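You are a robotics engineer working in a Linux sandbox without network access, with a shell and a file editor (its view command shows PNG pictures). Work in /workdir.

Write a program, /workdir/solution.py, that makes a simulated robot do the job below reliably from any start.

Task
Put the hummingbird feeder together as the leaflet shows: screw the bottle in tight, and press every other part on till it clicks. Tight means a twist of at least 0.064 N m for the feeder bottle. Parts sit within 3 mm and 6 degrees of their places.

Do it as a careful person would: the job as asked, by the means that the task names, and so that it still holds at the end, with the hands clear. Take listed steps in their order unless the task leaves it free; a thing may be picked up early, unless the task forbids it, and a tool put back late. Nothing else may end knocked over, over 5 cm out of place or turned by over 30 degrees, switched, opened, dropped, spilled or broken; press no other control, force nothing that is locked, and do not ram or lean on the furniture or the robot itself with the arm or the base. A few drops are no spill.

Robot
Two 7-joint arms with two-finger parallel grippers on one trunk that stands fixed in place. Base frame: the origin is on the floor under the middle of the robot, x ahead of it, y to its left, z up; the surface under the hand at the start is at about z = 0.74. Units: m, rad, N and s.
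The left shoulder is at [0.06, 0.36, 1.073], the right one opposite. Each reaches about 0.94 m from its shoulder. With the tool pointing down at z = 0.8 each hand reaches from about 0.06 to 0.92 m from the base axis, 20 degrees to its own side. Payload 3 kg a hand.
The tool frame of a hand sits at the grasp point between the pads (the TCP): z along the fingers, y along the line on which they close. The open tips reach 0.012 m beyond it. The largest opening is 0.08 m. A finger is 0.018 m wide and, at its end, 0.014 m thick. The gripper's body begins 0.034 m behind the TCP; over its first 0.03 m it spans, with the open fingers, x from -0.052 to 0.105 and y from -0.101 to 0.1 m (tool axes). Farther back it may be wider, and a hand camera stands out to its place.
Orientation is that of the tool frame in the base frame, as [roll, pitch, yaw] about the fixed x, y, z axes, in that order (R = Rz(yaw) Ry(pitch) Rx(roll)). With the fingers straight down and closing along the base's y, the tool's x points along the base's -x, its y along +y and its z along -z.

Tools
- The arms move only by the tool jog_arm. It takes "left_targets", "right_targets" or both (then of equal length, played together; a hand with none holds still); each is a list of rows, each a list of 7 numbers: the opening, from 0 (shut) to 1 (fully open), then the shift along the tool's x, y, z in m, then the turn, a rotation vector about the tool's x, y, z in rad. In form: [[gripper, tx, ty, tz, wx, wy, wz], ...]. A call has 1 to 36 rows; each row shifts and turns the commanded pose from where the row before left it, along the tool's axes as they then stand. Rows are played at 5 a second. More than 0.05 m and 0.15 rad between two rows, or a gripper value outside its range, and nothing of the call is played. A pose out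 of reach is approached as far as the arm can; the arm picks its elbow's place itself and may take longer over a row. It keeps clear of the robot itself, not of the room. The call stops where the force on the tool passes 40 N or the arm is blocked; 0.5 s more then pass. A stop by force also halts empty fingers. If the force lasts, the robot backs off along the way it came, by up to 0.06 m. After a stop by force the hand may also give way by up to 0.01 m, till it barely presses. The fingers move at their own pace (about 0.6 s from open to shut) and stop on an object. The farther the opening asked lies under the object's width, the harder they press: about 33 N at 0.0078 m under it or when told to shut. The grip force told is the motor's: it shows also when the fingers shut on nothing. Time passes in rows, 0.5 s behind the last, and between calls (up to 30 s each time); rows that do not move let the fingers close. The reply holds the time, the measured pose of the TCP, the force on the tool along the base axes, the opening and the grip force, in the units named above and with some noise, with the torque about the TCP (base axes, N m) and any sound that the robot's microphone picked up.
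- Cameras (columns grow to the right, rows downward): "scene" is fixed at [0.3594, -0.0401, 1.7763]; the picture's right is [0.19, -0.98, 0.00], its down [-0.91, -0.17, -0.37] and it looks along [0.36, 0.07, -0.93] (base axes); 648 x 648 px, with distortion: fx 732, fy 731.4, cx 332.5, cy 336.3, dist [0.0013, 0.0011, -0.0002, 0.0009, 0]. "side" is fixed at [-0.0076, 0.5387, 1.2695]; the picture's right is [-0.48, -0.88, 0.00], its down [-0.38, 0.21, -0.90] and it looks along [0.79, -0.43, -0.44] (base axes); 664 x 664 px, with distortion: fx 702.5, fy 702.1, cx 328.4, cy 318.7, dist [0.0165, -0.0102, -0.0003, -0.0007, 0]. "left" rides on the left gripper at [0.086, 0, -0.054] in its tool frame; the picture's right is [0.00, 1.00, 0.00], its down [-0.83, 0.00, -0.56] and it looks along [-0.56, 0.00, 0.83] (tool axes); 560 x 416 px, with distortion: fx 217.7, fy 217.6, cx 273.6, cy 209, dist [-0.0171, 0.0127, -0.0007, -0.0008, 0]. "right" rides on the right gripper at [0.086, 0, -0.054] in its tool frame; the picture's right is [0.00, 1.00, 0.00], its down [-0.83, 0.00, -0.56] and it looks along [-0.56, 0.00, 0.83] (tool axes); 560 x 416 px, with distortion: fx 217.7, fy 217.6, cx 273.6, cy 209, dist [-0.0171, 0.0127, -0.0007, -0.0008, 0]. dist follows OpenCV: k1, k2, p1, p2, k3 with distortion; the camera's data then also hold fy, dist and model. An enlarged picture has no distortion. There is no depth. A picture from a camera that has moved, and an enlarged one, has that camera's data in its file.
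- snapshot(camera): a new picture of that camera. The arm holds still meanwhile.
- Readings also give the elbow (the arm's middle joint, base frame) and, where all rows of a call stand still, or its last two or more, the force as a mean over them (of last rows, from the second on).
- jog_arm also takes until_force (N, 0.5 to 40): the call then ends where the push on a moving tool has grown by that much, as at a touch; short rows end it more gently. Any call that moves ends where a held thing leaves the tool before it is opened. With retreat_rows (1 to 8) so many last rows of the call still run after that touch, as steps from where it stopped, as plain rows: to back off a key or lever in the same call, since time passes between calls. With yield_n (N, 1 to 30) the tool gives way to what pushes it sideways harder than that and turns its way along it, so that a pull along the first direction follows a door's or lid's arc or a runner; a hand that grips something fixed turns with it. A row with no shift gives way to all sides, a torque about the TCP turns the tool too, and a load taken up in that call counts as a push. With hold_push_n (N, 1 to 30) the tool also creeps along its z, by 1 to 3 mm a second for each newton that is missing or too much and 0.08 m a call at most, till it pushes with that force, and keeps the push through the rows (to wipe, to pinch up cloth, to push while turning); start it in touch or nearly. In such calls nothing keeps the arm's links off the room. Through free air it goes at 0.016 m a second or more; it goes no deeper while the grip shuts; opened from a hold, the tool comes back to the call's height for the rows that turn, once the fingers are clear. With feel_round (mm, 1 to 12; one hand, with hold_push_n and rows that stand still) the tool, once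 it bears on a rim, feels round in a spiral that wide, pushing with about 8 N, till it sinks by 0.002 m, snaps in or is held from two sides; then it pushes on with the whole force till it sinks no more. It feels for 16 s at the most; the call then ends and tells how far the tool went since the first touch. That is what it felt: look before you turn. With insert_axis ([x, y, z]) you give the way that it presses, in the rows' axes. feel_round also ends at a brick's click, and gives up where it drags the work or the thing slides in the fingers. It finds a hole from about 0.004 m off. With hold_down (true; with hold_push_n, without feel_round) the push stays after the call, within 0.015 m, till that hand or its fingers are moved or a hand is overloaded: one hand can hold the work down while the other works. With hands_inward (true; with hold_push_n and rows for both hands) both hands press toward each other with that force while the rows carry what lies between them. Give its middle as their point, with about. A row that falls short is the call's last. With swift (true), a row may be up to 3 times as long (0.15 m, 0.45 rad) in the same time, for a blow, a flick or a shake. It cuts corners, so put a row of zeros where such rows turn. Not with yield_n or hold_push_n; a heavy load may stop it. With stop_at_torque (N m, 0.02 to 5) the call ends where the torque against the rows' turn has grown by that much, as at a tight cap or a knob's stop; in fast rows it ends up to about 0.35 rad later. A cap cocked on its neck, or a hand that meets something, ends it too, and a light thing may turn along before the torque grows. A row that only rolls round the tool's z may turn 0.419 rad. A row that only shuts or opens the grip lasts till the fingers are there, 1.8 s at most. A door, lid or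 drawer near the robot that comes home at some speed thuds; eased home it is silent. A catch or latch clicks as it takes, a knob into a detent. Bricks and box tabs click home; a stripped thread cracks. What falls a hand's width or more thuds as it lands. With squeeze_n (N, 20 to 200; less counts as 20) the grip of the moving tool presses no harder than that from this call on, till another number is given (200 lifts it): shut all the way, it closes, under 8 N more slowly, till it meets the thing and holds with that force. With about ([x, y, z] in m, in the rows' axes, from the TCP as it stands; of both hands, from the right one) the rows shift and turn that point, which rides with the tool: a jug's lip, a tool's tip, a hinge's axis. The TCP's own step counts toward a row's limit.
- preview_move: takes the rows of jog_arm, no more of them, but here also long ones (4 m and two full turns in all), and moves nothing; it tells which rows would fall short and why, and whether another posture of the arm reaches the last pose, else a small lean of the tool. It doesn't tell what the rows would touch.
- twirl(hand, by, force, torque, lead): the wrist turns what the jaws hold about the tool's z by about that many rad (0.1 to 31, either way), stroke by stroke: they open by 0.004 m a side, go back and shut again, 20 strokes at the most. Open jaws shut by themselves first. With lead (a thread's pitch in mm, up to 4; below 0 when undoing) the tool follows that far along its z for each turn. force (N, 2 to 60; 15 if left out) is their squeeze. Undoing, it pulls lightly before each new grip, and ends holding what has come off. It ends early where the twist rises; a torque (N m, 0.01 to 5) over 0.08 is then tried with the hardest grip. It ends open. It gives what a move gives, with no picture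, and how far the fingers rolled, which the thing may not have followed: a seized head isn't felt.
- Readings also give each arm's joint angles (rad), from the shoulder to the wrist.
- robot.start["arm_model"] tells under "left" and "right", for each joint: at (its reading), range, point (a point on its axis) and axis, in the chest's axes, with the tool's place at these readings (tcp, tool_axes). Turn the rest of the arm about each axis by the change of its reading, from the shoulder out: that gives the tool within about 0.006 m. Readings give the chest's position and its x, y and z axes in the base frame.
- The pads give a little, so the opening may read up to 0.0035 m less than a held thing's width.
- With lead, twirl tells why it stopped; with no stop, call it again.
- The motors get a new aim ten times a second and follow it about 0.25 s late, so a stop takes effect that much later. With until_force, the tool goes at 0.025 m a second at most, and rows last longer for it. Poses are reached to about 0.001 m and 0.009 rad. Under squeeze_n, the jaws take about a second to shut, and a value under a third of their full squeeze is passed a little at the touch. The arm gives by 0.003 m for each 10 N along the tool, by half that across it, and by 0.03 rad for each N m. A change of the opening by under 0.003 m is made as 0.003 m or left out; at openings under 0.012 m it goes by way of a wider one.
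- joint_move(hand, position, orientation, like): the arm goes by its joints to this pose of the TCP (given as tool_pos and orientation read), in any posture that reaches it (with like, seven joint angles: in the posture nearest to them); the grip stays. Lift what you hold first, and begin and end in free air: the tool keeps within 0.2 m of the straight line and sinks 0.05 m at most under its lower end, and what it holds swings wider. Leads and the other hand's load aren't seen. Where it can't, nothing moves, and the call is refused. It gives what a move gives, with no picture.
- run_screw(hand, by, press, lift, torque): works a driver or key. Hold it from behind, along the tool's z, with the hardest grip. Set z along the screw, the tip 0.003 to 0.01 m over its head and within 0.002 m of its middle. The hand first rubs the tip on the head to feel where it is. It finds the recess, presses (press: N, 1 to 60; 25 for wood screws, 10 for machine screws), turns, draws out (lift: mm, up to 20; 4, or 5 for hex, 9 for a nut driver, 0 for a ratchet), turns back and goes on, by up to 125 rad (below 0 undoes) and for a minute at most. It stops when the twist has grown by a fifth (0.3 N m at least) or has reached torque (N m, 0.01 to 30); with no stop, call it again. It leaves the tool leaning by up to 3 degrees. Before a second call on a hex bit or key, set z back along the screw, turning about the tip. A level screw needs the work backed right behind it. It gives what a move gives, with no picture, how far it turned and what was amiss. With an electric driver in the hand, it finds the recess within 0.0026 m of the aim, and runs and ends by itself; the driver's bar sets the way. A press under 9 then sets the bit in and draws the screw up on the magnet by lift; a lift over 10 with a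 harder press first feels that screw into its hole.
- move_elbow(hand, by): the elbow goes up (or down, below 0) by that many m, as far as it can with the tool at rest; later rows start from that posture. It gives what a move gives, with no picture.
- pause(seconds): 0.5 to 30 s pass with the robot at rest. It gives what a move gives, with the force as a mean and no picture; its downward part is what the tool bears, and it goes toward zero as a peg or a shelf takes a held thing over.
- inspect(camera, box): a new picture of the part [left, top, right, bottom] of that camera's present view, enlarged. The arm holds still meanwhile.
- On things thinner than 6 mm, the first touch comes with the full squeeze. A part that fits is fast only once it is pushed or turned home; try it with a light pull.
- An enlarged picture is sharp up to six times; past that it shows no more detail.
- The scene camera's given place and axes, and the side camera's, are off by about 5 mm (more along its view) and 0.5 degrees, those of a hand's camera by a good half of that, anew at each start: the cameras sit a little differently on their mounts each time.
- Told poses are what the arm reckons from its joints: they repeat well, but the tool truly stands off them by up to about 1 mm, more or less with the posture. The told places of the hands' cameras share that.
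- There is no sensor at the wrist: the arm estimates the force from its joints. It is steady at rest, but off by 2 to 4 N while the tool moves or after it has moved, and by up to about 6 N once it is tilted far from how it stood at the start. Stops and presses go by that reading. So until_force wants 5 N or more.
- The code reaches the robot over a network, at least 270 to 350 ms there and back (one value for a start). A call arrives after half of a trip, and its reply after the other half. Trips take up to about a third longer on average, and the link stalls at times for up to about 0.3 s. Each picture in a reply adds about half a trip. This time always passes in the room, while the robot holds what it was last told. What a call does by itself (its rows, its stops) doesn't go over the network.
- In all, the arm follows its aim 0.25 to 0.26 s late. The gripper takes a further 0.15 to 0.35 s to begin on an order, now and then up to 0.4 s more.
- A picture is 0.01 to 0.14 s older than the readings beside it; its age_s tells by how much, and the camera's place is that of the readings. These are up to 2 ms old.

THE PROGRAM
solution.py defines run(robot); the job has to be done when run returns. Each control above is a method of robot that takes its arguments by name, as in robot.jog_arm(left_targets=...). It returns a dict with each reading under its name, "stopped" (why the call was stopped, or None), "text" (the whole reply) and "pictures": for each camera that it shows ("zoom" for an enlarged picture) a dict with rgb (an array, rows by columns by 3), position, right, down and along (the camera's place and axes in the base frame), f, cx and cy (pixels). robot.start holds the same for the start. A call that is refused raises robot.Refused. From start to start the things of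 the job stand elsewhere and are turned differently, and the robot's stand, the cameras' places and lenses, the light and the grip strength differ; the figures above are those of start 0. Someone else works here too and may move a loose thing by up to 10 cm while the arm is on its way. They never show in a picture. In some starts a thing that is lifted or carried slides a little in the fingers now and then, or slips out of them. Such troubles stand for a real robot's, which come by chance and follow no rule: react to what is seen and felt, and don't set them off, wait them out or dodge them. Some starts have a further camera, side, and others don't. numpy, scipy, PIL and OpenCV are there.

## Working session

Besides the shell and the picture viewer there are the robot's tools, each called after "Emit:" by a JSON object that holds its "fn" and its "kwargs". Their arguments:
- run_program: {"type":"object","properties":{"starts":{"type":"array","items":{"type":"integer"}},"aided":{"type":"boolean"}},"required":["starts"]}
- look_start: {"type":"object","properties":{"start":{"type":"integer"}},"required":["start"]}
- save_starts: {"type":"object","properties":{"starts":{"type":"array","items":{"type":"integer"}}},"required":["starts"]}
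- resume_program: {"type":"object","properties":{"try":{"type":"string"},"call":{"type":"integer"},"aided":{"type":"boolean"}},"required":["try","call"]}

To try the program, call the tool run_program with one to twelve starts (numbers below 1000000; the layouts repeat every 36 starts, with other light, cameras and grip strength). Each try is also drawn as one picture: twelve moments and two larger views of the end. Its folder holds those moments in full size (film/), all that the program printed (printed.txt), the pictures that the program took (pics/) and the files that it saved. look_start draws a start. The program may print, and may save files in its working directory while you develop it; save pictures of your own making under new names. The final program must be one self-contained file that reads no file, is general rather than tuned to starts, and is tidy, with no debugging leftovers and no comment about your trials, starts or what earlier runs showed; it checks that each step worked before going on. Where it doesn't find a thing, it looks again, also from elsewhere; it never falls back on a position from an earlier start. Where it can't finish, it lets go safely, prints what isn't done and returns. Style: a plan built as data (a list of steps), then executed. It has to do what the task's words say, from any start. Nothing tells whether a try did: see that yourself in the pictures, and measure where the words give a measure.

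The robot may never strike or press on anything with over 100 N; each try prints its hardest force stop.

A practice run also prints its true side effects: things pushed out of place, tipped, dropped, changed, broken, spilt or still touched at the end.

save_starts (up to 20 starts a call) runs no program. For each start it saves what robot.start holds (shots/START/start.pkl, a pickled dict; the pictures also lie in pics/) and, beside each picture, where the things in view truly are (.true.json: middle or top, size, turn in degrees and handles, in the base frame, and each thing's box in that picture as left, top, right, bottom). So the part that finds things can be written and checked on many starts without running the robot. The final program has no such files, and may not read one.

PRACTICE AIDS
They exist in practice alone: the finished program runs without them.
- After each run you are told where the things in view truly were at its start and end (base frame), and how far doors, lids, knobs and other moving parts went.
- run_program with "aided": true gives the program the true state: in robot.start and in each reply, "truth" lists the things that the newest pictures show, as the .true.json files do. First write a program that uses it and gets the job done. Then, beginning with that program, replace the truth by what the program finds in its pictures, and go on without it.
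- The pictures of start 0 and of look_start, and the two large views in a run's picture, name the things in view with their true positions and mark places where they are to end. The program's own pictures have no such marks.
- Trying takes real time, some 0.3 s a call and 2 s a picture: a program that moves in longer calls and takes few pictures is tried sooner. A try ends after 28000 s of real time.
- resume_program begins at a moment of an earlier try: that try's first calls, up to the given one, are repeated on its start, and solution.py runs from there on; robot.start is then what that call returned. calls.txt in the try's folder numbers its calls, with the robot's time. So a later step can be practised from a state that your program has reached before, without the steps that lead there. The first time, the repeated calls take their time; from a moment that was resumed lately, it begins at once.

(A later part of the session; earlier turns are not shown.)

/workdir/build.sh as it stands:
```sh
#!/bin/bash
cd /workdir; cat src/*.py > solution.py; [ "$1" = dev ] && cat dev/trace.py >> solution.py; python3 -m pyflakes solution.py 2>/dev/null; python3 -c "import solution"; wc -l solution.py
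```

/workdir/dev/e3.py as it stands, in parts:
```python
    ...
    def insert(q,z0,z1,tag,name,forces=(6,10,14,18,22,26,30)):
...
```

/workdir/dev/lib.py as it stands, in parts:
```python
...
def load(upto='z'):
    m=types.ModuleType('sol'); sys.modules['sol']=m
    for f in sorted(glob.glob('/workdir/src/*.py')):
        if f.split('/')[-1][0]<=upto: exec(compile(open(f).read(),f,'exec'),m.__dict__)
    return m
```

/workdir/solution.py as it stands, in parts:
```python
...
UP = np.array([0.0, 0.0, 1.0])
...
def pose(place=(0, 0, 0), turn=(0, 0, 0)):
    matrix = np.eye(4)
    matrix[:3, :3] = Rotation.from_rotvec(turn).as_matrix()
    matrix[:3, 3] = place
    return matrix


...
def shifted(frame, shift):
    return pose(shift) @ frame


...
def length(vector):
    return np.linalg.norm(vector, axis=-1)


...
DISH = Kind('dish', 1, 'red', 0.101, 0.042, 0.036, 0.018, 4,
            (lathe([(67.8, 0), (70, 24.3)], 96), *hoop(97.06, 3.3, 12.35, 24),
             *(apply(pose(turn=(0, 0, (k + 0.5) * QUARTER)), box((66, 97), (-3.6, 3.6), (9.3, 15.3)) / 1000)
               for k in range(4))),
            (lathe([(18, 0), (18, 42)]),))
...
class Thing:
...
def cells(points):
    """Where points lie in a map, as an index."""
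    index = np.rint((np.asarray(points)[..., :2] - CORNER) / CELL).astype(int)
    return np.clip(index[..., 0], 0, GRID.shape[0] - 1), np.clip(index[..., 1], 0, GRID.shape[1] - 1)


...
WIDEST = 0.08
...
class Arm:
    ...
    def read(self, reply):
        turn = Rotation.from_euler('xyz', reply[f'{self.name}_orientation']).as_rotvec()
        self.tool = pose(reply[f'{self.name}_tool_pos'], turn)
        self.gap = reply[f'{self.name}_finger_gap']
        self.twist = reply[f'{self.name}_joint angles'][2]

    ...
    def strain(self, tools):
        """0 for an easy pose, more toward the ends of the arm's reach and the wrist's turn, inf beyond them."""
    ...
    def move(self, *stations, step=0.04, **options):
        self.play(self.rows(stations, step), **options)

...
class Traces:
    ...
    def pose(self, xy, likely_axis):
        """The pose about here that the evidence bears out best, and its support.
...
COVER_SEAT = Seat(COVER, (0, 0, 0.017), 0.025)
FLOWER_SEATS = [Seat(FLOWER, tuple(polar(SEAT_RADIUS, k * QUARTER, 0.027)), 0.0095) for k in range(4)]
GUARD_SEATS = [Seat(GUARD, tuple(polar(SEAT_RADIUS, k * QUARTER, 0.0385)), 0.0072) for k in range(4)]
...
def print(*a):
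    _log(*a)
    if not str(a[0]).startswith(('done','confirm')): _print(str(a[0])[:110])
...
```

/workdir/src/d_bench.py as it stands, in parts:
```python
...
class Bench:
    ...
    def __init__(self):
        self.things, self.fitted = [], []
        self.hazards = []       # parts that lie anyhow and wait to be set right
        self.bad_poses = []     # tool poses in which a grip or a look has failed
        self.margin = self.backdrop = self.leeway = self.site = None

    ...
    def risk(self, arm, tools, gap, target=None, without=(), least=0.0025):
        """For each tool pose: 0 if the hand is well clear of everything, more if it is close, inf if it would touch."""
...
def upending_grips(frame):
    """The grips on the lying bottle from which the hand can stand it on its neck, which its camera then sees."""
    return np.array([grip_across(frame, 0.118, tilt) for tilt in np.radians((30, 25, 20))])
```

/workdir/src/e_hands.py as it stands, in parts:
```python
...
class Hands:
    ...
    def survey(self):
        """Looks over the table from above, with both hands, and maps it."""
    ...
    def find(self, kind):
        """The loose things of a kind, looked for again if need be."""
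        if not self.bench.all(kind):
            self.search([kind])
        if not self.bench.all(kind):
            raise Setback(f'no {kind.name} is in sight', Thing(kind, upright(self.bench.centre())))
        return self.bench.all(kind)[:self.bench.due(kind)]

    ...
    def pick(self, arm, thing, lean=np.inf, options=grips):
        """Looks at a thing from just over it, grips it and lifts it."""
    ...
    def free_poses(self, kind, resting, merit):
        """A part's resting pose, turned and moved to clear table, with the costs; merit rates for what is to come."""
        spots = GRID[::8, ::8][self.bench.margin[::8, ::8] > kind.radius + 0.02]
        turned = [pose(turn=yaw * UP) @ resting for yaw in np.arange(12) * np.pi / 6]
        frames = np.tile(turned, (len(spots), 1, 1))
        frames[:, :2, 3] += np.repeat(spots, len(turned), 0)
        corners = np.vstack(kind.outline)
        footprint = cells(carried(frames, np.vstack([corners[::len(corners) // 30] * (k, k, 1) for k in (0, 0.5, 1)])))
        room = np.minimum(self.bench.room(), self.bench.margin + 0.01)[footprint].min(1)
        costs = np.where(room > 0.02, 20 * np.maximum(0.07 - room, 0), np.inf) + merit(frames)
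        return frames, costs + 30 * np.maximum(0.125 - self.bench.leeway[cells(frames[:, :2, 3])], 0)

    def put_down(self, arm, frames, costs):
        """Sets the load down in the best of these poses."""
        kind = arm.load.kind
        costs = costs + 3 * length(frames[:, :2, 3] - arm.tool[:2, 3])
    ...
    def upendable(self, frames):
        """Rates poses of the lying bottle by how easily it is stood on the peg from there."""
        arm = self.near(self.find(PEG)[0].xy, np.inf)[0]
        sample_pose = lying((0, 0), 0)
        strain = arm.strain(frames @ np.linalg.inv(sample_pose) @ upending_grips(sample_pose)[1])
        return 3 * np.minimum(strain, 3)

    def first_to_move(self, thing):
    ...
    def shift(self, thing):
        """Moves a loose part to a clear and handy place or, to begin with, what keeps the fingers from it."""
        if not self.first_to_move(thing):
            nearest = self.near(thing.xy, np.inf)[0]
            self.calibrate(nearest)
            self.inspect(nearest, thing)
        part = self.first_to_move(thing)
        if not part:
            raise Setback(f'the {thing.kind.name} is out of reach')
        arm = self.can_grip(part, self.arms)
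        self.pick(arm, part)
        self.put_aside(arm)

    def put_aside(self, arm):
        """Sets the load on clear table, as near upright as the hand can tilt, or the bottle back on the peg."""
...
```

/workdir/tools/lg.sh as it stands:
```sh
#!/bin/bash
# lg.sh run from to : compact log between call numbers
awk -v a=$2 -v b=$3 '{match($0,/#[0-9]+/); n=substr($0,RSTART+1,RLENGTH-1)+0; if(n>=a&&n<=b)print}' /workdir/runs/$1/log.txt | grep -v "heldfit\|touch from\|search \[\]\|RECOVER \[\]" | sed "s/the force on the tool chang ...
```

```bash
cd /workdir && python3 - <<'E'
import sys; sys.path.insert(0,'tools'); from sub import sub
sub('src/e_hands.py',
("""        room = np.minimum(self.bench.room(), self.bench.margin + 0.01)[footprint].min(1)
        costs = np.where(room > 0.02, 20 * np.maximum(0.07 - room, 0), np.inf) + merit(frames)
        return frames, costs + 30 * np.maximum(0.125 - self.bench.leeway[cells(frames[:, :2, 3])], 0)
""","""        room = np.minimum(self.bench.room(), self.bench.margin + 0.01)[footprint].min(1)
        frames, room = frames[room > 0.02], room[room > 0.02]
        middles = frames[:, :2, 3] + frames[:, :2, 2] * kind.height / 2
        costs = merit(frames) + sum(1.5 * (length(middles - xy) < 0.05) for xy in self.bench.bad_places)
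        cramped = 20 * np.maximum(0.07 - room, 0) + 30 * np.maximum(0.125 - self.bench.leeway[cells(middles)], 0)
        return frames, costs + cramped
"""),
("""        strain = arm.strain(frames @ np.linalg.inv(sample_pose) @ upending_grips(sample_pose)[1])
        return 3 * np.minimum(strain, 3)
""","""        tools = frames @ np.linalg.inv(sample_pose) @ upending_grips(sample_pose)[1]
        costs = arm.strain(tools)
        costs[costs < 2] += self.bench.risk(arm, tools[costs < 2], WIDEST)
        return 3 * np.minimum(costs, 3)
"""),
("""        self.pick(arm, part)
        self.put_aside(arm)
""","""        self.pick(arm, part)
        self.bench.bad_places.append(part.xy)
        self.put_aside(arm)
"""))
sub('src/d_bench.py',("""        self.margin = self.backdrop""","""        self.bad_places = []    # places from which a part had to be moved
        self.margin = self.backdrop"""))
E
cat > dev/resume.py <<'E'


# ---- resume with cover, flowers and guards on (development only)
_r2=run
def make_plan(_mp=make_plan):
    def begin(job):
        job.bench.fitted+= [Thing(s.kind,pose(s.place)) for s in (COVER_SEAT,*FLOWER_SEATS,*GUARD_SEATS)]
        for arm in job.arms: arm.move(shifted(arm.tool,max(0,1.03-arm.tool[2,3])*UP))
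        job.survey(); job.bench.site=job.find(DISH)[0].xy
    return [('begin',begin)]+_mp()[11:]
def run(robot):
    class R:
        Refused=robot.Refused
        start=dict(robot.start,arm_model={h:{'point':[None,(0.06,0.36*s,0)]} for h,s in (('left',1),('right',-1))},pictures={h:robot.snapshot(camera=h)['pictures'][h] for h in('left','right')})
        def __getattr__(s,k): return getattr(robot,k)
    _r2(R())
E
python3 -c "
import pickle; s=pickle.load(open('shots/0/start.pkl','rb')); print(s['arm_model']['left']['point'][1],s['arm_model']['right']['point'][1])"
./build.sh dev; cat dev/resume.py >> solution.py; python3 -c "import solution"
```

```text
[0.06, 0.36, 0.0] [0.06, -0.36, 0.0]
2059 solution.py
```

Emit:
{"fn": "resume_program", "kwargs": {"try": "037_start113", "call": 341, "aided": true}}

```text
start 113: the program ran to its end; ended at 1083 s after 204 calls; force stops 0; side effects: none; picture: runs/039_start113/film.png
truly, at the start (base frame, m): nectar dish middle [0.605, -0.441, 0.761], turned 154.0 degrees; feeder cover middle [0.839, -0.317, 0.752], turned -146.0 degrees; feeder flower middle [0.662, -0.16, 0.749], turned 45.0 degrees; bee guard middle [0.617, -0.216, 0.748], turned 89.0 degrees; feeder flower middle [0.518, -0.294, 0.749], turned -136.0 degrees; bee guard middle [0.273, -0.586, 0.748], turned -129.0 degrees; feeder flower middle [0.81, -0.08, 0.749], turned 50.0 degrees; bee guard middle [0.337, -0.714, 0.748], turned -70.0 degrees; feeder flower middle [0.747, -0.188, 0.749], turned 85.0 degrees; bee guard middle [0.443, -0.329, 0.748], turned -152.0 degrees; feeder bottle middle [0.277, -0.661, 0.768], turned -106.0 degrees; hanger cap middle [0.527, -0.709, 0.76], turned 149.0 degrees; draining peg middle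 [0.49, -0.601, 0.761], turned -135.0 degrees
truly, at the end (base frame, m): nectar dish middle [0.612, -0.442, 0.761], turned 89.0 degrees; feeder cover middle [0.612, -0.442, 0.77], turned 90.0 degrees; feeder flower middle [0.612, -0.492, 0.776], turned -20.0 degrees; bee guard middle [0.662, -0.442, 0.787], turned -31.0 degrees; feeder flower middle [0.612, -0.392, 0.776], turned 123.0 degrees; bee guard middle [0.562, -0.442, 0.787], turned 149.0 degrees; feeder flower middle [0.562, -0.442, 0.776], turned -19.0 degrees; bee guard middle [0.612, -0.392, 0.787], turned -90.0 degrees; feeder flower middle [0.662, -0.442, 0.776], turned 56.0 degrees; bee guard middle [0.612, -0.492, 0.787], turned -90.0 degrees; feeder bottle middle [0.612, -0.442, 0.843], turned -123.0 degrees; hanger cap middle [0.612, -0.442, 0.929], turned 90.0 degrees; draining peg middle [0.492, -0.6, 0.761], turned -135.0 degrees
setback (stand the bottle on the draining peg): the bottle is out of reach
the feeder is together
```

```bash
cd /workdir; tools/lg.sh 039_start113 0 150 150 | grep -v "touched\|in hand" | head -60
```

```text
#20] dish [ 0.61 -0.442] 4
#20] draining peg [ 0.495 -0.603] 2
#20] bottle [ 0.663 -0.694] 2
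#20] hanger cap [ 0.53 -0.709] 2
#20] done: begin
#20] done: lay the hanger cap ready
#42] saw bottle [ 0.6592 -0.6917] yaw -121.5 0.99 err=[1.2 0.3] z=[0.734, 0.803] tilt=90
#42] setback (stand the bottle on the draining peg): the bottle is out of reach
#46] saw bottle [ 0.6591 -0.6914] yaw -121.5 0.99 err=[1.1 0.6] z=[0.734, 0.803] tilt=90
#46] pick right hanger cap [ 0.5304 -0.709 ]
#49] saw hanger cap [ 0.5274 -0.7094] yaw -31.5 0.99 err=[ 0.4 -0.4] z=[0.74, 0.78] tilt=0
#54] holds 0.0372 at [ 0.7564 -0.0719 15.1976] lean 0 spin -0.67
#57] jog right {uf: 6} [0.5611, -0.6708, 0.7551] f [-0.8, -0.7, 1.5] tz -0.06 gap 0.0372 
#59] put hanger cap [ 0.5594 -0.6696]
#59] pick right hanger cap [ 0.5594 -0.6696]
#62] saw hanger cap [ 0.5593 -0.6697] yaw -33.1 0.99 err=[ 1.3 -0.7] z=[0.74, 0.78] tilt=0
#67] holds 0.0372 at [-0.5901 -0.1119 15.297 ] lean 0 spin -0.76
#70] jog right {uf: 6} [0.5998, -0.6099, 0.7554] f [-0.4, -0.3, 1.9] tz -0.05 gap 0.0372 
#72] put hanger cap [ 0.6005 -0.6103]
#72] pick right bottle [ 0.6591 -0.6914]
#75] saw bottle [ 0.659 -0.6917] yaw -121.4 0.77 err=[1. 0.3] z=[0.734, 0.803] tilt=90
#80] holds 0.0272 at [17.8142 0.1782 -2.6301] lean 27 spin 0.89
#83] jog right {uf: 6} [0.5685, -0.2585, 0.7717] f [-2.8, -0.4, 0.2] tz -0.25 gap 0.0272 
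#85] put bottle [ 0.62 -0.23]
#88] saw draining peg [ 0.4926 -0.602 ] yaw 0.0 1.0 err=[1.6 0. ] z=[0.74, 0.782] tilt=0
#88] pick right bottle [ 0.62 -0.23]
#93] saw bottle [ 0.6229 -0.2339] yaw -150.4 0.97 err=[1.9 0.1] z=[0.73, 0.806] tilt=90
#98] holds 0.0549 at [109.3817 -0.4899 44.374 ] lean 20 spin -0.51
#105] jog right {uf: 6} [0.488, -0.6031, 0.8734] f [-0.4, 0.8, 0.4] tz -0.22 gap 0.0549 
#109] done: stand the bottle on the draining peg
#109] pick right bottle [ 0.4926 -0.602 ]
#114] saw bottle [ 0.4925 -0.6001] yaw -160.0 0.81 err=[ 0.5 -0.1] z=[0.754, 0.907] tilt=0
#119] holds 0.056 at [ 0.1974 -0.0453 127.5001] lean 0 spin 1.29
#122] saw dish [ 0.6078 -0.4416] yaw -25.4 0.95 err=[0.8 0.4] z=[0.74, 0.782] tilt=0
#125] jog right {uf: 6} [0.6075, -0.4411, 0.9021] f [-0.8, -0.8, 2.1] tz -0.06 gap 0.056 
#126] jog right {hp: 6} [0.6067, -0.4436, 0.8996] f [0.2, -0.9, 2.6] tz -0.16 gap 0.056 
#127] jog right {hp: 6} [0.6067, -0.4428, 0.8993] f [-1.6, 0.1, 5.2] tz -0.08 gap 0.056 
#128] saw dish [ 0.6067 -0.4427] yaw -30.7 0.98 err=[0.7 0.3] z=[0.74, 0.782] tilt=0
#128] turned 4.38 dish followed 0.09 z 0.8993
#130] done: set the bottle into the dish
#133] saw dish [ 0.6069 -0.4428] yaw -30.5 0.96 err=[0.9 0.2] z=[0.74, 0.782] tilt=0
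#137] jog right {hp: 11} [0.6084, -0.4434, 0.8974] f [-5.4, 1.1, 11.8] tz -0.14 gap 0.056 
#138] saw dish [ 0.6084 -0.4431] yaw -29.6 0.94 err=[ 1.4 -0.1] z=[0.74, 0.782] tilt=0
#138] turned 0.85 dish followed -0.01 z 0.8974
#139] jog right {hp: 11} [0.6084, -0.4435, 0.8969] f [-2.4, 1.4, 10.7] tz -0.05 gap 0.056 
#140] saw dish [ 0.6091 -0.4432] yaw -30.0 0.96 err=[ 1.1 -0.2] z=[0.74, 0.782] tilt=0
#140] turned 0.85 dish followed 0.01 z 0.8969
#141] jog right {hp: 11} [0.6079, -0.4425, 0.8964] f [-1.7, -3.7, 8.9] tz -0.19 gap 0.056 
#142] saw dish [ 0.6086 -0.4426] yaw -30.1 0.98 err=[ 0.6 -0.6] z=[0.74, 0.782] tilt=0
#142] turned 0.85 dish followed 0.00 z 0.8964
#143] jog right {hp: 11} [0.608, -0.442, 0.8958] f [-2.7, -2.3, 12.4] tz -0.13 gap 0.0557 
#144] saw dish [ 0.6086 -0.4424] yaw -30.2 0.98 err=[ 0.6 -0.4] z=[0.74, 0.782] tilt=0
#144] turned 0.85 dish followed 0.00 z 0.8958
#145] jog right {hp: 11} [0.6085, -0.442, 0.8951] f [-3.0, -1.8, 12.3] tz -0.16 gap 0.0557 
#146] saw dish [ 0.6087 -0.4429] yaw -30.2 0.98 err=[ 0.7 -0.9] z=[0.74, 0.782] tilt=0
#146] turned 0.85 dish followed -0.00 z 0.8951
```

```bash
cd /workdir && ./build.sh && wc -l solution.py && awk 'length>120' solution.py && grep -n "open(\|pickle\|truth\|imwrite\|trace\|resume" solution.py; python -c "import ast;ast.parse(open('solution.py').read())"; cp solution.py dev/final_v3.py; diff dev/final_v2.py dev/final_v3.py
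```

```text
1974 solution.py
1974 solution.py
1819:    def traces_round(self, arm, kind, xy, z):
1837:                traces = self.traces_round(self.near(xy, 0.9)[0], lost.kind, xy, 1.0)
1840:                    spot = traces.spot(region)
1859:            traces = self.traces_round(arm, kind, xy, ground + kind.height + 0.06)
1860:            if len(traces.views) < 2:
1862:            if kind is BOTTLE and self.stands_in_dish(traces.views):
1865:            spot = traces.spot((length(GRID - xy) < 0.08) & (self.bench.margin > 0))
1866:            frame, support = traces.pose(xy if spot is None else spot, lost.pose[:3, 2])
1868:            resting, fits = fit(traces.views, thing.at(measure(traces.views[1], thing.at(thing.settled()))[0]))
881a882
>         self.bad_places = []    # places from which a part had to be moved
1427,1428c1428,1432
<         costs = np.where(room > 0.02, 20 * np.maximum(0.07 - room, 0), np.inf) + merit(frames)
<         return frames, costs + 30 * np.maximum(0.125 - self.bench.leeway[cells(frames[:, :2, 3])], 0)
---
>         frames, room = frames[room > 0.02], room[room > 0.02]
>         middles = frames[:, :2, 3] + frames[:, :2, 2] * kind.height / 2
>         costs = merit(frames) + sum(1.5 * (length(middles - xy) < 0.05) for xy in self.bench.bad_places)
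>         cramped = 20 * np.maximum(0.07 - room, 0) + 30 * np.maximum(0.125 - self.bench.leeway[cells(middles)], 0)
>         return frames, costs + cramped
1461,1462c1465,1468
<         strain = arm.strain(frames @ np.linalg.inv(sample_pose) @ upending_grips(sample_pose)[1])
<         return 3 * np.minimum(strain, 3)
---
>         tools = frames @ np.linalg.inv(sample_pose) @ upending_grips(sample_pose)[1]
>         costs = arm.strain(tools)
>         costs[costs < 2] += self.bench.risk(arm, tools[costs < 2], WIDEST)
>         return 3 * np.minimum(costs, 3)
1483a1490
>         self.bench.bad_places.append(part.xy)
```

Emit:
{"fn": "run_program", "kwargs": {"starts": [120,121,122,123,124,125,126,127,128,129]}}

```text
start 120: the program ran to its end; ended at 853 s after 424 calls; force stops 0; side effects: none; picture: runs/040_start120/film.png
truly, at the start (base frame, m): nectar dish middle [0.588, -0.406, 0.761], turned -137.0 degrees; feeder cover middle [0.852, -0.345, 0.752], turned 144.0 degrees; feeder flower middle [0.732, -0.166, 0.749], turned -93.0 degrees; bee guard middle [0.481, -0.298, 0.748], turned -58.0 degrees; feeder flower middle [0.643, -0.243, 0.749], turned 57.0 degrees; bee guard middle [0.545, -0.736, 0.748], turned -164.0 degrees; feeder flower middle [0.588, -0.178, 0.749], turned 55.0 degrees; bee guard middle [0.653, -0.576, 0.748], turned -59.0 degrees; feeder flower middle [0.724, -0.088, 0.749], turned 138.0 degrees; bee guard middle [0.265, -0.609, 0.748], turned 173.0 degrees; feeder bottle middle [0.432, -0.477, 0.768], turned 95.0 degrees; hanger cap middle [0.282, -0.548, 0.76], turned 63.0 degrees; draining peg middle [0.468, -0.585, 0.761], turned -137.0 degrees
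truly, at the end (base frame, m): nectar dish middle [0.597, -0.408, 0.761], turned 173.0 degrees; feeder cover middle [0.597, -0.408, 0.77], turned -7.0 degrees; feeder flower middle [0.59, -0.457, 0.776], turned -81.0 degrees; bee guard middle [0.646, -0.414, 0.787], turned 171.0 degrees; feeder flower middle [0.646, -0.414, 0.776], turned 60.0 degrees; bee guard middle [0.547, -0.401, 0.787], turned 113.0 degrees; feeder flower middle [0.603, -0.358, 0.776], turned -79.0 degrees; bee guard middle [0.603, -0.358, 0.787], turned -67.0 degrees; feeder flower middle [0.547, -0.401, 0.776], turned 137.0 degrees; bee guard middle [0.59, -0.457, 0.787], turned 173.0 degrees; feeder bottle middle [0.597, -0.408, 0.843], turned -149.0 degrees; hanger cap middle [0.597, -0.408, 0.929], turned -8.0 degrees; draining peg middle [0.469, -0.585, 0.761], turned -137.0 degrees
done: find the parts
done: set the dish where both hands can work
done: press the cover on
done: press flower 1 on
done: press flower 2 on
done: press flower 3 on
done: press flower 4 on
done: press bee guard 1 on
done: press bee guard 2 on
done: press bee guard 3 on
setback (press bee guard 4 on): the bee guard is not as it was
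done: press bee guard 4 on
done: lay the hanger cap ready
done: stand the bottle on the draining peg
setback (set the bottle into the dish): the bottle slipped out of the fingers
done: set the bottle into the dish
done: screw the bottle tight
done: press the hanger cap on
done: take the hands away
the feeder is together

start 121: the program ran to its end; ended at 736 s after 391 calls; force stops 0; side effects: none; picture: runs/040_start121/film.png
truly, at the start (base frame, m): nectar dish middle [0.787, 0.014, 0.761], turned -3.0 degrees; feeder cover middle [0.762, 0.216, 0.752], turned -90.0 degrees; feeder flower middle [0.778, 0.376, 0.749], turned 141.0 degrees; bee guard middle [0.606, -0.343, 0.748], turned -40.0 degrees; feeder flower middle [0.633, 0.118, 0.749], turned -151.0 degrees; bee guard middle [0.617, -0.04, 0.748], turned 78.0 degrees; feeder flower middle [0.623, 0.333, 0.749], turned -73.0 degrees; bee guard middle [0.647, -0.098, 0.748], turned 142.0 degrees; feeder flower middle [0.663, 0.419, 0.749], turned -144.0 degrees; bee guard middle [0.63, -0.145, 0.748], turned 95.0 degrees; feeder bottle middle [0.761, -0.24, 0.768], turned 140.0 degrees; hanger cap middle [0.763, -0.407, 0.76], turned -6.0 degrees; draining peg middle [0.714, -0.304, 0.761], turned -57.0 degrees
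truly, at the end (base frame, m): nectar dish middle [0.628, 0.077, 0.761], turned -60.0 degrees; feeder cover middle [0.628, 0.077, 0.77], turned -150.0 degrees; feeder flower middle [0.653, 0.033, 0.776], turned 86.0 degrees; bee guard middle [0.585, 0.051, 0.787], turned -60.0 degrees; feeder flower middle [0.671, 0.102, 0.776], turned 85.0 degrees; bee guard middle [0.671, 0.102, 0.787], turned -59.0 degrees; feeder flower middle [0.603, 0.12, 0.776], turned -60.0 degrees; bee guard middle [0.653, 0.033, 0.787], turned 2.0 degrees; feeder flower middle [0.585, 0.051, 0.776], turned 86.0 degrees; bee guard middle [0.603, 0.12, 0.787], turned 60.0 degrees; feeder bottle middle [0.628, 0.077, 0.843], turned -120.0 degrees; hanger cap middle [0.628, 0.077, 0.929], turned 116.0 degrees; draining peg middle [0.714, -0.303, 0.761], turned -57.0 degrees
done: find the parts
done: set the dish where both hands can work
done: press the cover on
done: press flower 1 on
done: press flower 2 on
done: press flower 3 on
done: press flower 4 on
done: press bee guard 1 on
done: press bee guard 2 on
done: press bee guard 3 on
done: press bee guard 4 on
done: lay the hanger cap ready
done: stand the bottle on the draining peg
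done: set the bottle into the dish
done: screw the bottle tight
done: press the hanger cap on
done: take the hands away
the feeder is together

start 122: the program ran to its end; ended at 801 s after 407 calls; force stops 0; side effects: none; picture: runs/040_start122/film.png
truly, at the start (base frame, m): nectar dish middle [0.704, 0.183, 0.761], turned 179.0 degrees; feeder cover middle [0.749, 0.489, 0.752], turned -103.0 degrees; feeder flower middle [0.758, 0.345, 0.749], turned 139.0 degrees; bee guard middle [0.784, 0.016, 0.748], turned -50.0 degrees; feeder flower middle [0.589, 0.332, 0.749], turned 5.0 degrees; bee guard middle [0.67, 0.028, 0.748], turned 127.0 degrees; feeder flower middle [0.549, 0.392, 0.749], turned 148.0 degrees; bee guard middle [0.73, -0.025, 0.748], turned -23.0 degrees; feeder flower middle [0.582, 0.472, 0.749], turned 115.0 degrees; bee guard middle [0.809, -0.187, 0.748], turned 160.0 degrees; feeder bottle middle [0.711, -0.144, 0.768], turned -63.0 degrees; hanger cap middle [0.565, -0.123, 0.76], turned -55.0 degrees; draining peg middle [0.802, -0.1, 0.761], turned -92.0 degrees
truly, at the end (base frame, m): nectar dish middle [0.633, 0.047, 0.761], turned 136.0 degrees; feeder cover middle [0.633, 0.047, 0.77], turned -134.0 degrees; feeder flower middle [0.669, 0.012, 0.776], turned 100.0 degrees; bee guard middle [0.599, 0.011, 0.787], turned 14.0 degrees; feeder flower middle [0.597, 0.081, 0.776], turned 29.0 degrees; bee guard middle [0.668, 0.083, 0.787], turned 76.0 degrees; feeder flower middle [0.668, 0.083, 0.776], turned 30.0 degrees; bee guard middle [0.669, 0.012, 0.787], turned -44.0 degrees; feeder flower middle [0.599, 0.011, 0.776], turned 25.0 degrees; bee guard middle [0.597, 0.081, 0.787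], turned 138.0 degrees; feeder bottle middle [0.633, 0.047, 0.843], turned -134.0 degrees; hanger cap middle [0.633, 0.047, 0.929], turned -50.0 degrees
done: find the parts
done: set the dish where both hands can work
done: press the cover on
done: press flower 1 on
done: press flower 2 on
done: press flower 3 on
done: press flower 4 on
done: press bee guard 1 on
done: press bee guard 2 on
done: press bee guard 3 on
done: press bee guard 4 on
done: lay the hanger cap ready
done: stand the bottle on the draining peg
done: set the bottle into the dish
done: screw the bottle tight
done: press the hanger cap on
done: take the hands away
the feeder is together

start 123: the program ran to its end; ended at 736 s after 400 calls; force stops 0; side effects: none; picture: runs/040_start123/film.png
truly, at the start (base frame, m): nectar dish middle [0.754, -0.047, 0.761], turned -91.0 degrees; feeder cover middle [0.745, 0.18, 0.752], turned 23.0 degrees; feeder flower middle [0.581, 0.288, 0.749], turned -5.0 degrees; bee guard middle [0.916, -0.258, 0.748], turned 131.0 degrees; feeder flower middle [0.591, 0.005, 0.749], turned 143.0 degrees; bee guard middle [0.706, -0.187, 0.748], turned 9.0 degrees; feeder flower middle [0.649, 0.422, 0.749], turned -139.0 degrees; bee guard middle [0.69, -0.318, 0.748], turned -171.0 degrees; feeder flower middle [0.662, 0.318, 0.749], turned 33.0 degrees; bee guard middle [0.847, -0.243, 0.748], turned 111.0 degrees; feeder bottle middle [0.596, -0.202, 0.768], turned 107.0 degrees; hanger cap middle [0.718, -0.474, 0.76], turned 162.0 degrees; draining peg middle [0.772, -0.229, 0.761], turned -90.0 degrees
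truly, at the end (base frame, m): nectar dish middle [0.659, -0.027, 0.761], turned -150.0 degrees; feeder cover middle [0.659, -0.027, 0.77], turned -60.0 degrees; feeder flower middle [0.703, -0.002, 0.776], turned -131.0 degrees; bee guard middle [0.616, -0.052, 0.787], turned -2.0 degrees; feeder flower middle [0.684, -0.07, 0.776], turned 85.0 degrees; bee guard middle [0.684, -0.07, 0.787], turned -62.0 degrees; feeder flower middle [0.616, -0.052, 0.776], turned 83.0 degrees; bee guard middle [0.703, -0.002, 0.787], turned 118.0 degrees; feeder flower middle [0.634, 0.017, 0.776], turned 81.0 degrees; bee guard middle [0.634, 0.017, 0.787], turned -3.0 degrees; feeder bottle middle [0.659, -0.027, 0.843], turned -120.0 degrees; hanger cap middle [0.659, -0.027, 0.929], turned 119.0 degrees; draining peg middle [0.771, -0.229, 0.761], turned -90.0 degrees
done: find the parts
done: set the dish where both hands can work
done: press the cover on
done: press flower 1 on
done: press flower 2 on
done: press flower 3 on
done: press flower 4 on
done: press bee guard 1 on
done: press bee guard 2 on
done: press bee guard 3 on
done: press bee guard 4 on
done: lay the hanger cap ready
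done: stand the bottle on the draining peg
done: set the bottle into the dish
done: screw the bottle tight
done: press the hanger cap on
done: take the hands away
the feeder is together

start 124: the program ran to its end; ended at 801 s after 417 calls; force stops 0; side effects: none; picture: runs/040_start124/film.png
truly, at the start (base frame, m): nectar dish middle [0.722, -0.119, 0.761], turned -90.0 degrees; feeder cover middle [0.806, 0.128, 0.752], turned 81.0 degrees; feeder flower middle [0.55, -0.143, 0.749], turned -18.0 degrees; bee guard middle [0.855, -0.209, 0.748], turned 41.0 degrees; feeder flower middle [0.704, 0.306, 0.749], turned 94.0 degrees; bee guard middle [0.574, -0.367, 0.748], turned 85.0 degrees; feeder flower middle [0.647, 0.187, 0.749], turned -141.0 degrees; bee guard middle [0.716, -0.435, 0.748], turned -29.0 degrees; feeder flower middle [0.64, 0.117, 0.749], turned -14.0 degrees; bee guard middle [0.628, -0.267, 0.748], turned -51.0 degrees; feeder bottle middle [0.565, -0.323, 0.768], turned 143.0 degrees; hanger cap middle [0.534, -0.44, 0.76], turned 27.0 degrees; draining peg middle [0.772, -0.329, 0.761], turned -90.0 degrees
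truly, at the end (base frame, m): nectar dish middle [0.663, -0.046, 0.761], turned -146.0 degrees; feeder cover middle [0.663, -0.046, 0.77], turned -56.0 degrees; feeder flower middle [0.621, -0.074, 0.776], turned -57.0 degrees; bee guard middle [0.635, -0.005, 0.787], turned 3.0 degrees; feeder flower middle [0.635, -0.005, 0.776], turned 157.0 degrees; bee guard middle [0.621, -0.074, 0.787], turned 59.0 degrees; feeder flower middle [0.704, -0.018, 0.776], turned 159.0 degrees; bee guard middle [0.704, -0.018, 0.787], turned 2.0 degrees; feeder flower middle [0.691, -0.088, 0.776], turned -127.0 degrees; bee guard middle [0.691, -0.088, 0.787], turned -119.0 degrees; feeder bottle middle [0.663, -0.046, 0.843], turned -105.0 degrees; hanger cap middle [0.663, -0.046, 0.929], turned -57.0 degrees; draining peg middle [0.771, -0.329, 0.761], turned -90.0 degrees
done: find the parts
setback (set the dish where both hands can work): the dish slipped out of the fingers
done: set the dish where both hands can work
setback (press the cover on): the fingers did not close on the cover
done: press the cover on
done: press flower 1 on
done: press flower 2 on
done: press flower 3 on
done: press flower 4 on
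done: press bee guard 1 on
done: press bee guard 2 on
done: press bee guard 3 on
done: press bee guard 4 on
done: lay the hanger cap ready
done: stand the bottle on the draining peg
done: set the bottle into the dish
done: screw the bottle tight
done: press the hanger cap on
done: take the hands away
the feeder is together

start 125: the program ran to its end; ended at 791 s after 418 calls; force stops 0; side effects: none; picture: runs/040_start125/film.png
truly, at the start (base frame, m): nectar dish middle [0.781, -0.118, 0.761], turned 93.0 degrees; feeder cover middle [0.696, 0.143, 0.752], turned -158.0 degrees; feeder flower middle [0.609, -0.283, 0.749], turned 129.0 degrees; bee guard middle [0.598, -0.354, 0.748], turned -151.0 degrees; feeder flower middle [0.564, 0.13, 0.749], turned -179.0 degrees; bee guard middle [0.596, -0.185, 0.748], turned -128.0 degrees; feeder flower middle [0.551, 0.234, 0.749], turned -97.0 degrees; bee guard middle [0.647, -0.168, 0.748], turned 66.0 degrees; feeder flower middle [0.63, -0.015, 0.749], turned 158.0 degrees; bee guard middle [0.885, -0.392, 0.748], turned -55.0 degrees; feeder bottle middle [0.637, -0.437, 0.768], turned 170.0 degrees; hanger cap middle [0.946, -0.39, 0.76], turned 21.0 degrees; draining peg middle [0.772, -0.329, 0.761], turned -90.0 degrees
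truly, at the end (base frame, m): nectar dish middle [0.649, -0.041, 0.761], turned 35.0 degrees; feeder cover middle [0.649, -0.041, 0.77], turned 126.0 degrees; feeder flower middle [0.609, -0.07, 0.776], turned 90.0 degrees; bee guard middle [0.69, -0.012, 0.787], turned -55.0 degrees; feeder flower middle [0.62, 0.0, 0.776], turned 161.0 degrees; bee guard middle [0.678, -0.081, 0.787], turned 125.0 degrees; feeder flower middle [0.69, -0.012, 0.776], turned 161.0 degrees; bee guard middle [0.62, 0.0, 0.787], turned 66.0 degrees; feeder flower middle [0.678, -0.081, 0.776], turned 159.0 degrees; bee guard middle [0.609, -0.07, 0.787], turned -176.0 degrees; feeder bottle middle [0.649, -0.041, 0.843], turned -115.0 degrees; hanger cap middle [0.649, -0.041, 0.929], turned -54.0 degrees; draining peg middle [0.772, -0.329, 0.761], turned -90.0 degrees
done: find the parts
done: set the dish where both hands can work
done: press the cover on
done: press flower 1 on
done: press flower 2 on
done: press flower 3 on
done: press flower 4 on
done: press bee guard 1 on
setback (press bee guard 2 on): the bee guard is not as it was
done: press bee guard 2 on
done: press bee guard 3 on
done: press bee guard 4 on
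done: lay the hanger cap ready
done: stand the bottle on the draining peg
done: set the bottle into the dish
done: screw the bottle tight
done: press the hanger cap on
done: take the hands away
the feeder is together

start 126: the program ran to its end; ended at 793 s after 409 calls; force stops 0; side effects: none; picture: runs/040_start126/film.png
truly, at the start (base frame, m): nectar dish middle [0.682, -0.007, 0.761], turned -111.0 degrees; feeder cover middle [0.748, 0.244, 0.752], turned 78.0 degrees; feeder flower middle [0.607, 0.199, 0.749], turned 129.0 degrees; bee guard middle [0.664, -0.208, 0.748], turned 1.0 degrees; feeder flower middle [0.601, 0.404, 0.749], turned 84.0 degrees; bee guard middle [0.878, -0.119, 0.748], turned -60.0 degrees; feeder flower middle [0.717, 0.374, 0.749], turned -84.0 degrees; bee guard middle [0.874, -0.24, 0.748], turned -71.0 degrees; feeder flower middle [0.558, 0.286, 0.749], turned -165.0 degrees; bee guard middle [0.738, -0.357, 0.748], turned 175.0 degrees; feeder bottle middle [0.622, -0.378, 0.768], turned -177.0 degrees; hanger cap middle [0.808, -0.43, 0.76], turned -12.0 degrees; draining peg middle [0.772, -0.229, 0.761], turned -90.0 degrees
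truly, at the end (base frame, m): nectar dish middle [0.659, -0.016, 0.761], turned -179.0 degrees; feeder cover middle [0.659, -0.016, 0.77], turned 1.0 degrees; feeder flower middle [0.659, -0.066, 0.776], turned 125.0 degrees; bee guard middle [0.659, -0.066, 0.787], turned -90.0 degrees; feeder flower middle [0.609, -0.017, 0.776], turned -90.0 degrees; bee guard middle [0.658, 0.034, 0.787], turned 151.0 degrees; feeder flower middle [0.709, -0.015, 0.776], turned 128.0 degrees; bee guard middle [0.609, -0.017, 0.787], turned -92.0 degrees; feeder flower middle [0.658, 0.034, 0.776], turned -161.0 degrees; bee guard middle [0.709, -0.015, 0.787], turned -30.0 degrees; feeder bottle middle [0.659, -0.016, 0.843], turned -119.0 degrees; hanger cap middle [0.659, -0.016, 0.929], turned 92.0 degrees; draining peg middle [0.771, -0.229, 0.761], turned -90.0 degrees
done: find the parts
done: set the dish where both hands can work
done: press the cover on
done: press flower 1 on
done: press flower 2 on
done: press flower 3 on
done: press flower 4 on
done: press bee guard 1 on
setback (press bee guard 2 on): no way to grip the bee guard
done: press bee guard 2 on
done: press bee guard 3 on
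done: press bee guard 4 on
done: lay the hanger cap ready
done: stand the bottle on the draining peg
done: set the bottle into the dish
done: screw the bottle tight
done: press the hanger cap on
done: take the hands away
the feeder is together

start 127: the program ran to its end; ended at 722 s after 393 calls; force stops 0; side effects: none; picture: runs/040_start127/film.png
truly, at the start (base frame, m): nectar dish middle [0.748, -0.059, 0.761], turned 96.0 degrees; feeder cover middle [0.886, 0.204, 0.752], turned -115.0 degrees; feeder flower middle [0.609, 0.1, 0.749], turned -37.0 degrees; bee guard middle [0.701, 0.095, 0.748], turned 38.0 degrees; feeder flower middle [0.65, 0.456, 0.749], turned -106.0 degrees; bee guard middle [0.803, -0.325, 0.748], turned 69.0 degrees; feeder flower middle [0.644, 0.359, 0.749], turned -84.0 degrees; bee guard middle [0.585, 0.025, 0.748], turned 155.0 degrees; feeder flower middle [0.658, 0.188, 0.749], turned 5.0 degrees; bee guard middle [0.694, -0.245, 0.748], turned 166.0 degrees; feeder bottle middle [0.638, -0.307, 0.768], turned -98.0 degrees; hanger cap middle [0.56, -0.103, 0.76], turned -94.0 degrees; draining peg middle [0.772, -0.229, 0.761], turned -90.0 degrees
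truly, at the end (base frame, m): nectar dish middle [0.622, -0.099, 0.761], turned 75.0 degrees; feeder cover middle [0.622, -0.099, 0.77], turned 165.0 degrees; feeder flower middle [0.635, -0.051, 0.776], turned -158.0 degrees; bee guard middle [0.67, -0.112, 0.787], turned -76.0 degrees; feeder flower middle [0.609, -0.147, 0.776], turned -83.0 degrees; bee guard middle [0.574, -0.086, 0.787], turned -15.0 degrees; feeder flower middle [0.574, -0.086, 0.776], turned -156.0 degrees; bee guard middle [0.635, -0.051, 0.787], turned 106.0 degrees; feeder flower middle [0.67, -0.112, 0.776], turned 56.0 degrees; bee guard middle [0.609, -0.147, 0.787], turned -136.0 degrees; feeder bottle middle [0.622, -0.099, 0.843], turned -76.0 degrees; hanger cap middle [0.622, -0.099, 0.929], turned 164.0 degrees; draining peg middle [0.77, -0.229, 0.761], turned -90.0 degrees
done: find the parts
done: set the dish where both hands can work
done: press the cover on
done: press flower 1 on
done: press flower 2 on
done: press flower 3 on
done: press flower 4 on
done: press bee guard 1 on
done: press bee guard 2 on
done: press bee guard 3 on
done: press bee guard 4 on
done: lay the hanger cap ready
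done: stand the bottle on the draining peg
done: set the bottle into the dish
done: screw the bottle tight
done: press the hanger cap on
done: take the hands away
the feeder is together

start 128: the program ran to its end; ended at 644 s after 350 calls; force stops 0; side effects: none; picture: runs/040_start128/film.png
truly, at the start (base frame, m): nectar dish middle [0.703, -0.005, 0.761], turned -1.0 degrees; feeder cover middle [0.758, 0.374, 0.752], turned -27.0 degrees; feeder flower middle [0.647, 0.172, 0.749], turned -85.0 degrees; bee guard middle [0.668, -0.473, 0.748], turned 67.0 degrees; feeder flower middle [0.577, 0.242, 0.749], turned -157.0 degrees; bee guard middle [0.701, -0.144, 0.748], turned 114.0 degrees; feeder flower middle [0.56, 0.363, 0.749], turned 33.0 degrees; bee guard middle [0.555, -0.068, 0.748], turned -2.0 degrees; feeder flower middle [0.794, 0.145, 0.749], turned -159.0 degrees; bee guard middle [0.547, -0.11, 0.748], turned -99.0 degrees; feeder bottle middle [0.587, -0.347, 0.768], turned -72.0 degrees; hanger cap middle [0.717, -0.329, 0.76], turned -64.0 degrees
truly, at the end (base frame, m): nectar dish middle [0.679, -0.013, 0.761], turned -59.0 degrees; feeder cover middle [0.679, -0.013, 0.77], turned -149.0 degrees; feeder flower middle [0.704, -0.056, 0.776], turned 84.0 degrees; bee guard middle [0.636, -0.039, 0.787], turned 121.0 degrees; feeder flower middle [0.722, 0.012, 0.776], turned 157.0 degrees; bee guard middle [0.704, -0.056, 0.787], turned 0.0 degrees; feeder flower middle [0.653, 0.03, 0.776], turned 84.0 degrees; bee guard middle [0.722, 0.012, 0.787], turned -59.0 degrees; feeder flower middle [0.636, -0.039, 0.776], turned 84.0 degrees; bee guard middle [0.653, 0.03, 0.787], turned -179.0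 degrees; feeder bottle middle [0.679, -0.013, 0.843], turned -120.0 degrees; hanger cap middle [0.679, -0.013, 0.929], turned -57.0 degrees; draining peg middle [0.77, -0.228, 0.761], turned -90.0 degrees
done: find the parts
done: set the dish where both hands can work
done: press the cover on
done: press flower 1 on
done: press flower 2 on
done: press flower 3 on
done: press flower 4 on
done: press bee guard 1 on
done: press bee guard 2 on
done: press bee guard 3 on
done: press bee guard 4 on
done: lay the hanger cap ready
done: stand the bottle on the draining peg
done: set the bottle into the dish
done: screw the bottle tight
done: press the hanger cap on
done: take the hands away
the feeder is together

start 129: the program ran to its end; ended at 804 s after 417 calls; force stops 0; side effects: none; picture: runs/040_start129/film.png
truly, at the start (base frame, m): nectar dish middle [0.749, -0.027, 0.761], turned 86.0 degrees; feeder cover middle [0.797, 0.192, 0.752], turned 170.0 degrees; feeder flower middle [0.576, 0.108, 0.749], turned -84.0 degrees; bee guard middle [0.642, -0.393, 0.748], turned -101.0 degrees; feeder flower middle [0.675, 0.259, 0.749], turned 76.0 degrees; bee guard middle [0.568, -0.237, 0.748], turned -152.0 degrees; feeder flower middle [0.62, 0.464, 0.749], turned -127.0 degrees; bee guard middle [0.663, -0.485, 0.748], turned 126.0 degrees; feeder flower middle [0.697, 0.33, 0.749], turned 132.0 degrees; bee guard middle [0.643, -0.292, 0.748], turned -7.0 degrees; feeder bottle middle [0.682, -0.137, 0.768], turned -130.0 degrees; hanger cap middle [0.846, -0.352, 0.76], turned -90.0 degrees; draining peg middle [0.772, -0.229, 0.761], turned -90.0 degrees
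truly, at the end (base frame, m): nectar dish middle [0.637, 0.04, 0.761], turned 37.0 degrees; feeder cover middle [0.637, 0.04, 0.77], turned 127.0 degrees; feeder flower middle [0.608, 0.08, 0.776], turned -54.0 degrees; bee guard middle [0.667, 0.0, 0.787], turned -113.0 degrees; feeder flower middle [0.677, 0.07, 0.776], turned -53.0 degrees; bee guard middle [0.608, 0.08, 0.787], turned 129.0 degrees; feeder flower middle [0.597, 0.01, 0.776], turned 95.0 degrees; bee guard middle [0.597, 0.01, 0.787], turned 66.0 degrees; feeder flower middle [0.667, 0.0, 0.776], turned 89.0 degrees; bee guard middle [0.677, 0.07, 0.787], turned 8.0 degrees; feeder bottle middle [0.637, 0.04, 0.843], turned 124.0 degrees; hanger cap middle [0.637, 0.04, 0.929], turned -54.0 degrees; draining peg middle [0.769, -0.23, 0.761], turned -90.0 degrees
done: find the parts
done: set the dish where both hands can work
done: press the cover on
done: press flower 1 on
done: press flower 2 on
done: press flower 3 on
done: press flower 4 on
done: press bee guard 1 on
done: press bee guard 2 on
done: press bee guard 3 on
done: press bee guard 4 on
done: lay the hanger cap ready
setback (stand the bottle on the draining peg): the bottle is not as it was
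done: stand the bottle on the draining peg
done: set the bottle into the dish
done: screw the bottle tight
done: press the hanger cap on
done: take the hands away
the feeder is together
```

View /workdir/runs/040_start120/film.png

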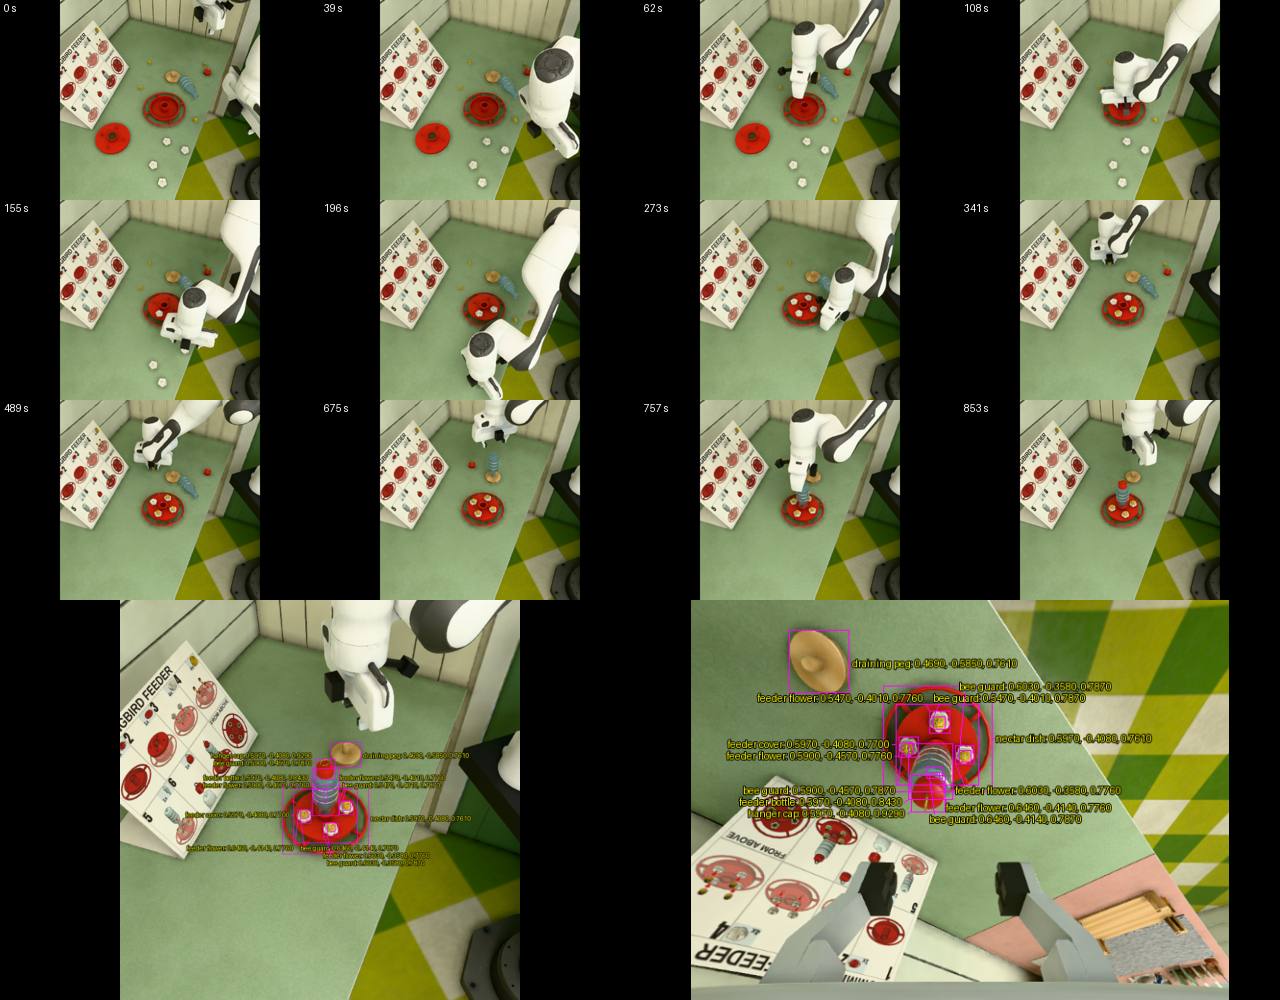

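```bash
cd /workdir && ls runs/040_start120 runs/040_start120/film && grep -n -i "twirl\|torque" runs/040_start120/calls.txt | head -20; tail -5 runs/040_start120/calls.txt; grep -n "def screw\|def tighten\|TIGHT" solution.py
```

```text
runs/040_start120:
calls.txt
film
film.png
pics
printed.txt
solution.py

runs/040_start120/film:
00_0s.png
01_39s.png
02_62s.png
03_108s.png
04_155s.png
05_196s.png
06_273s.png
07_341s.png
08_489s.png
09_675s.png
10_757s.png
11_853s.png
420 844.9 s jog_arm
421 847.2 s jog_arm
422 849.3 s jog_arm
423 849.8 s snapshot
424 852.4 s jog_arm
1795:    def tighten_bottle(self):
```

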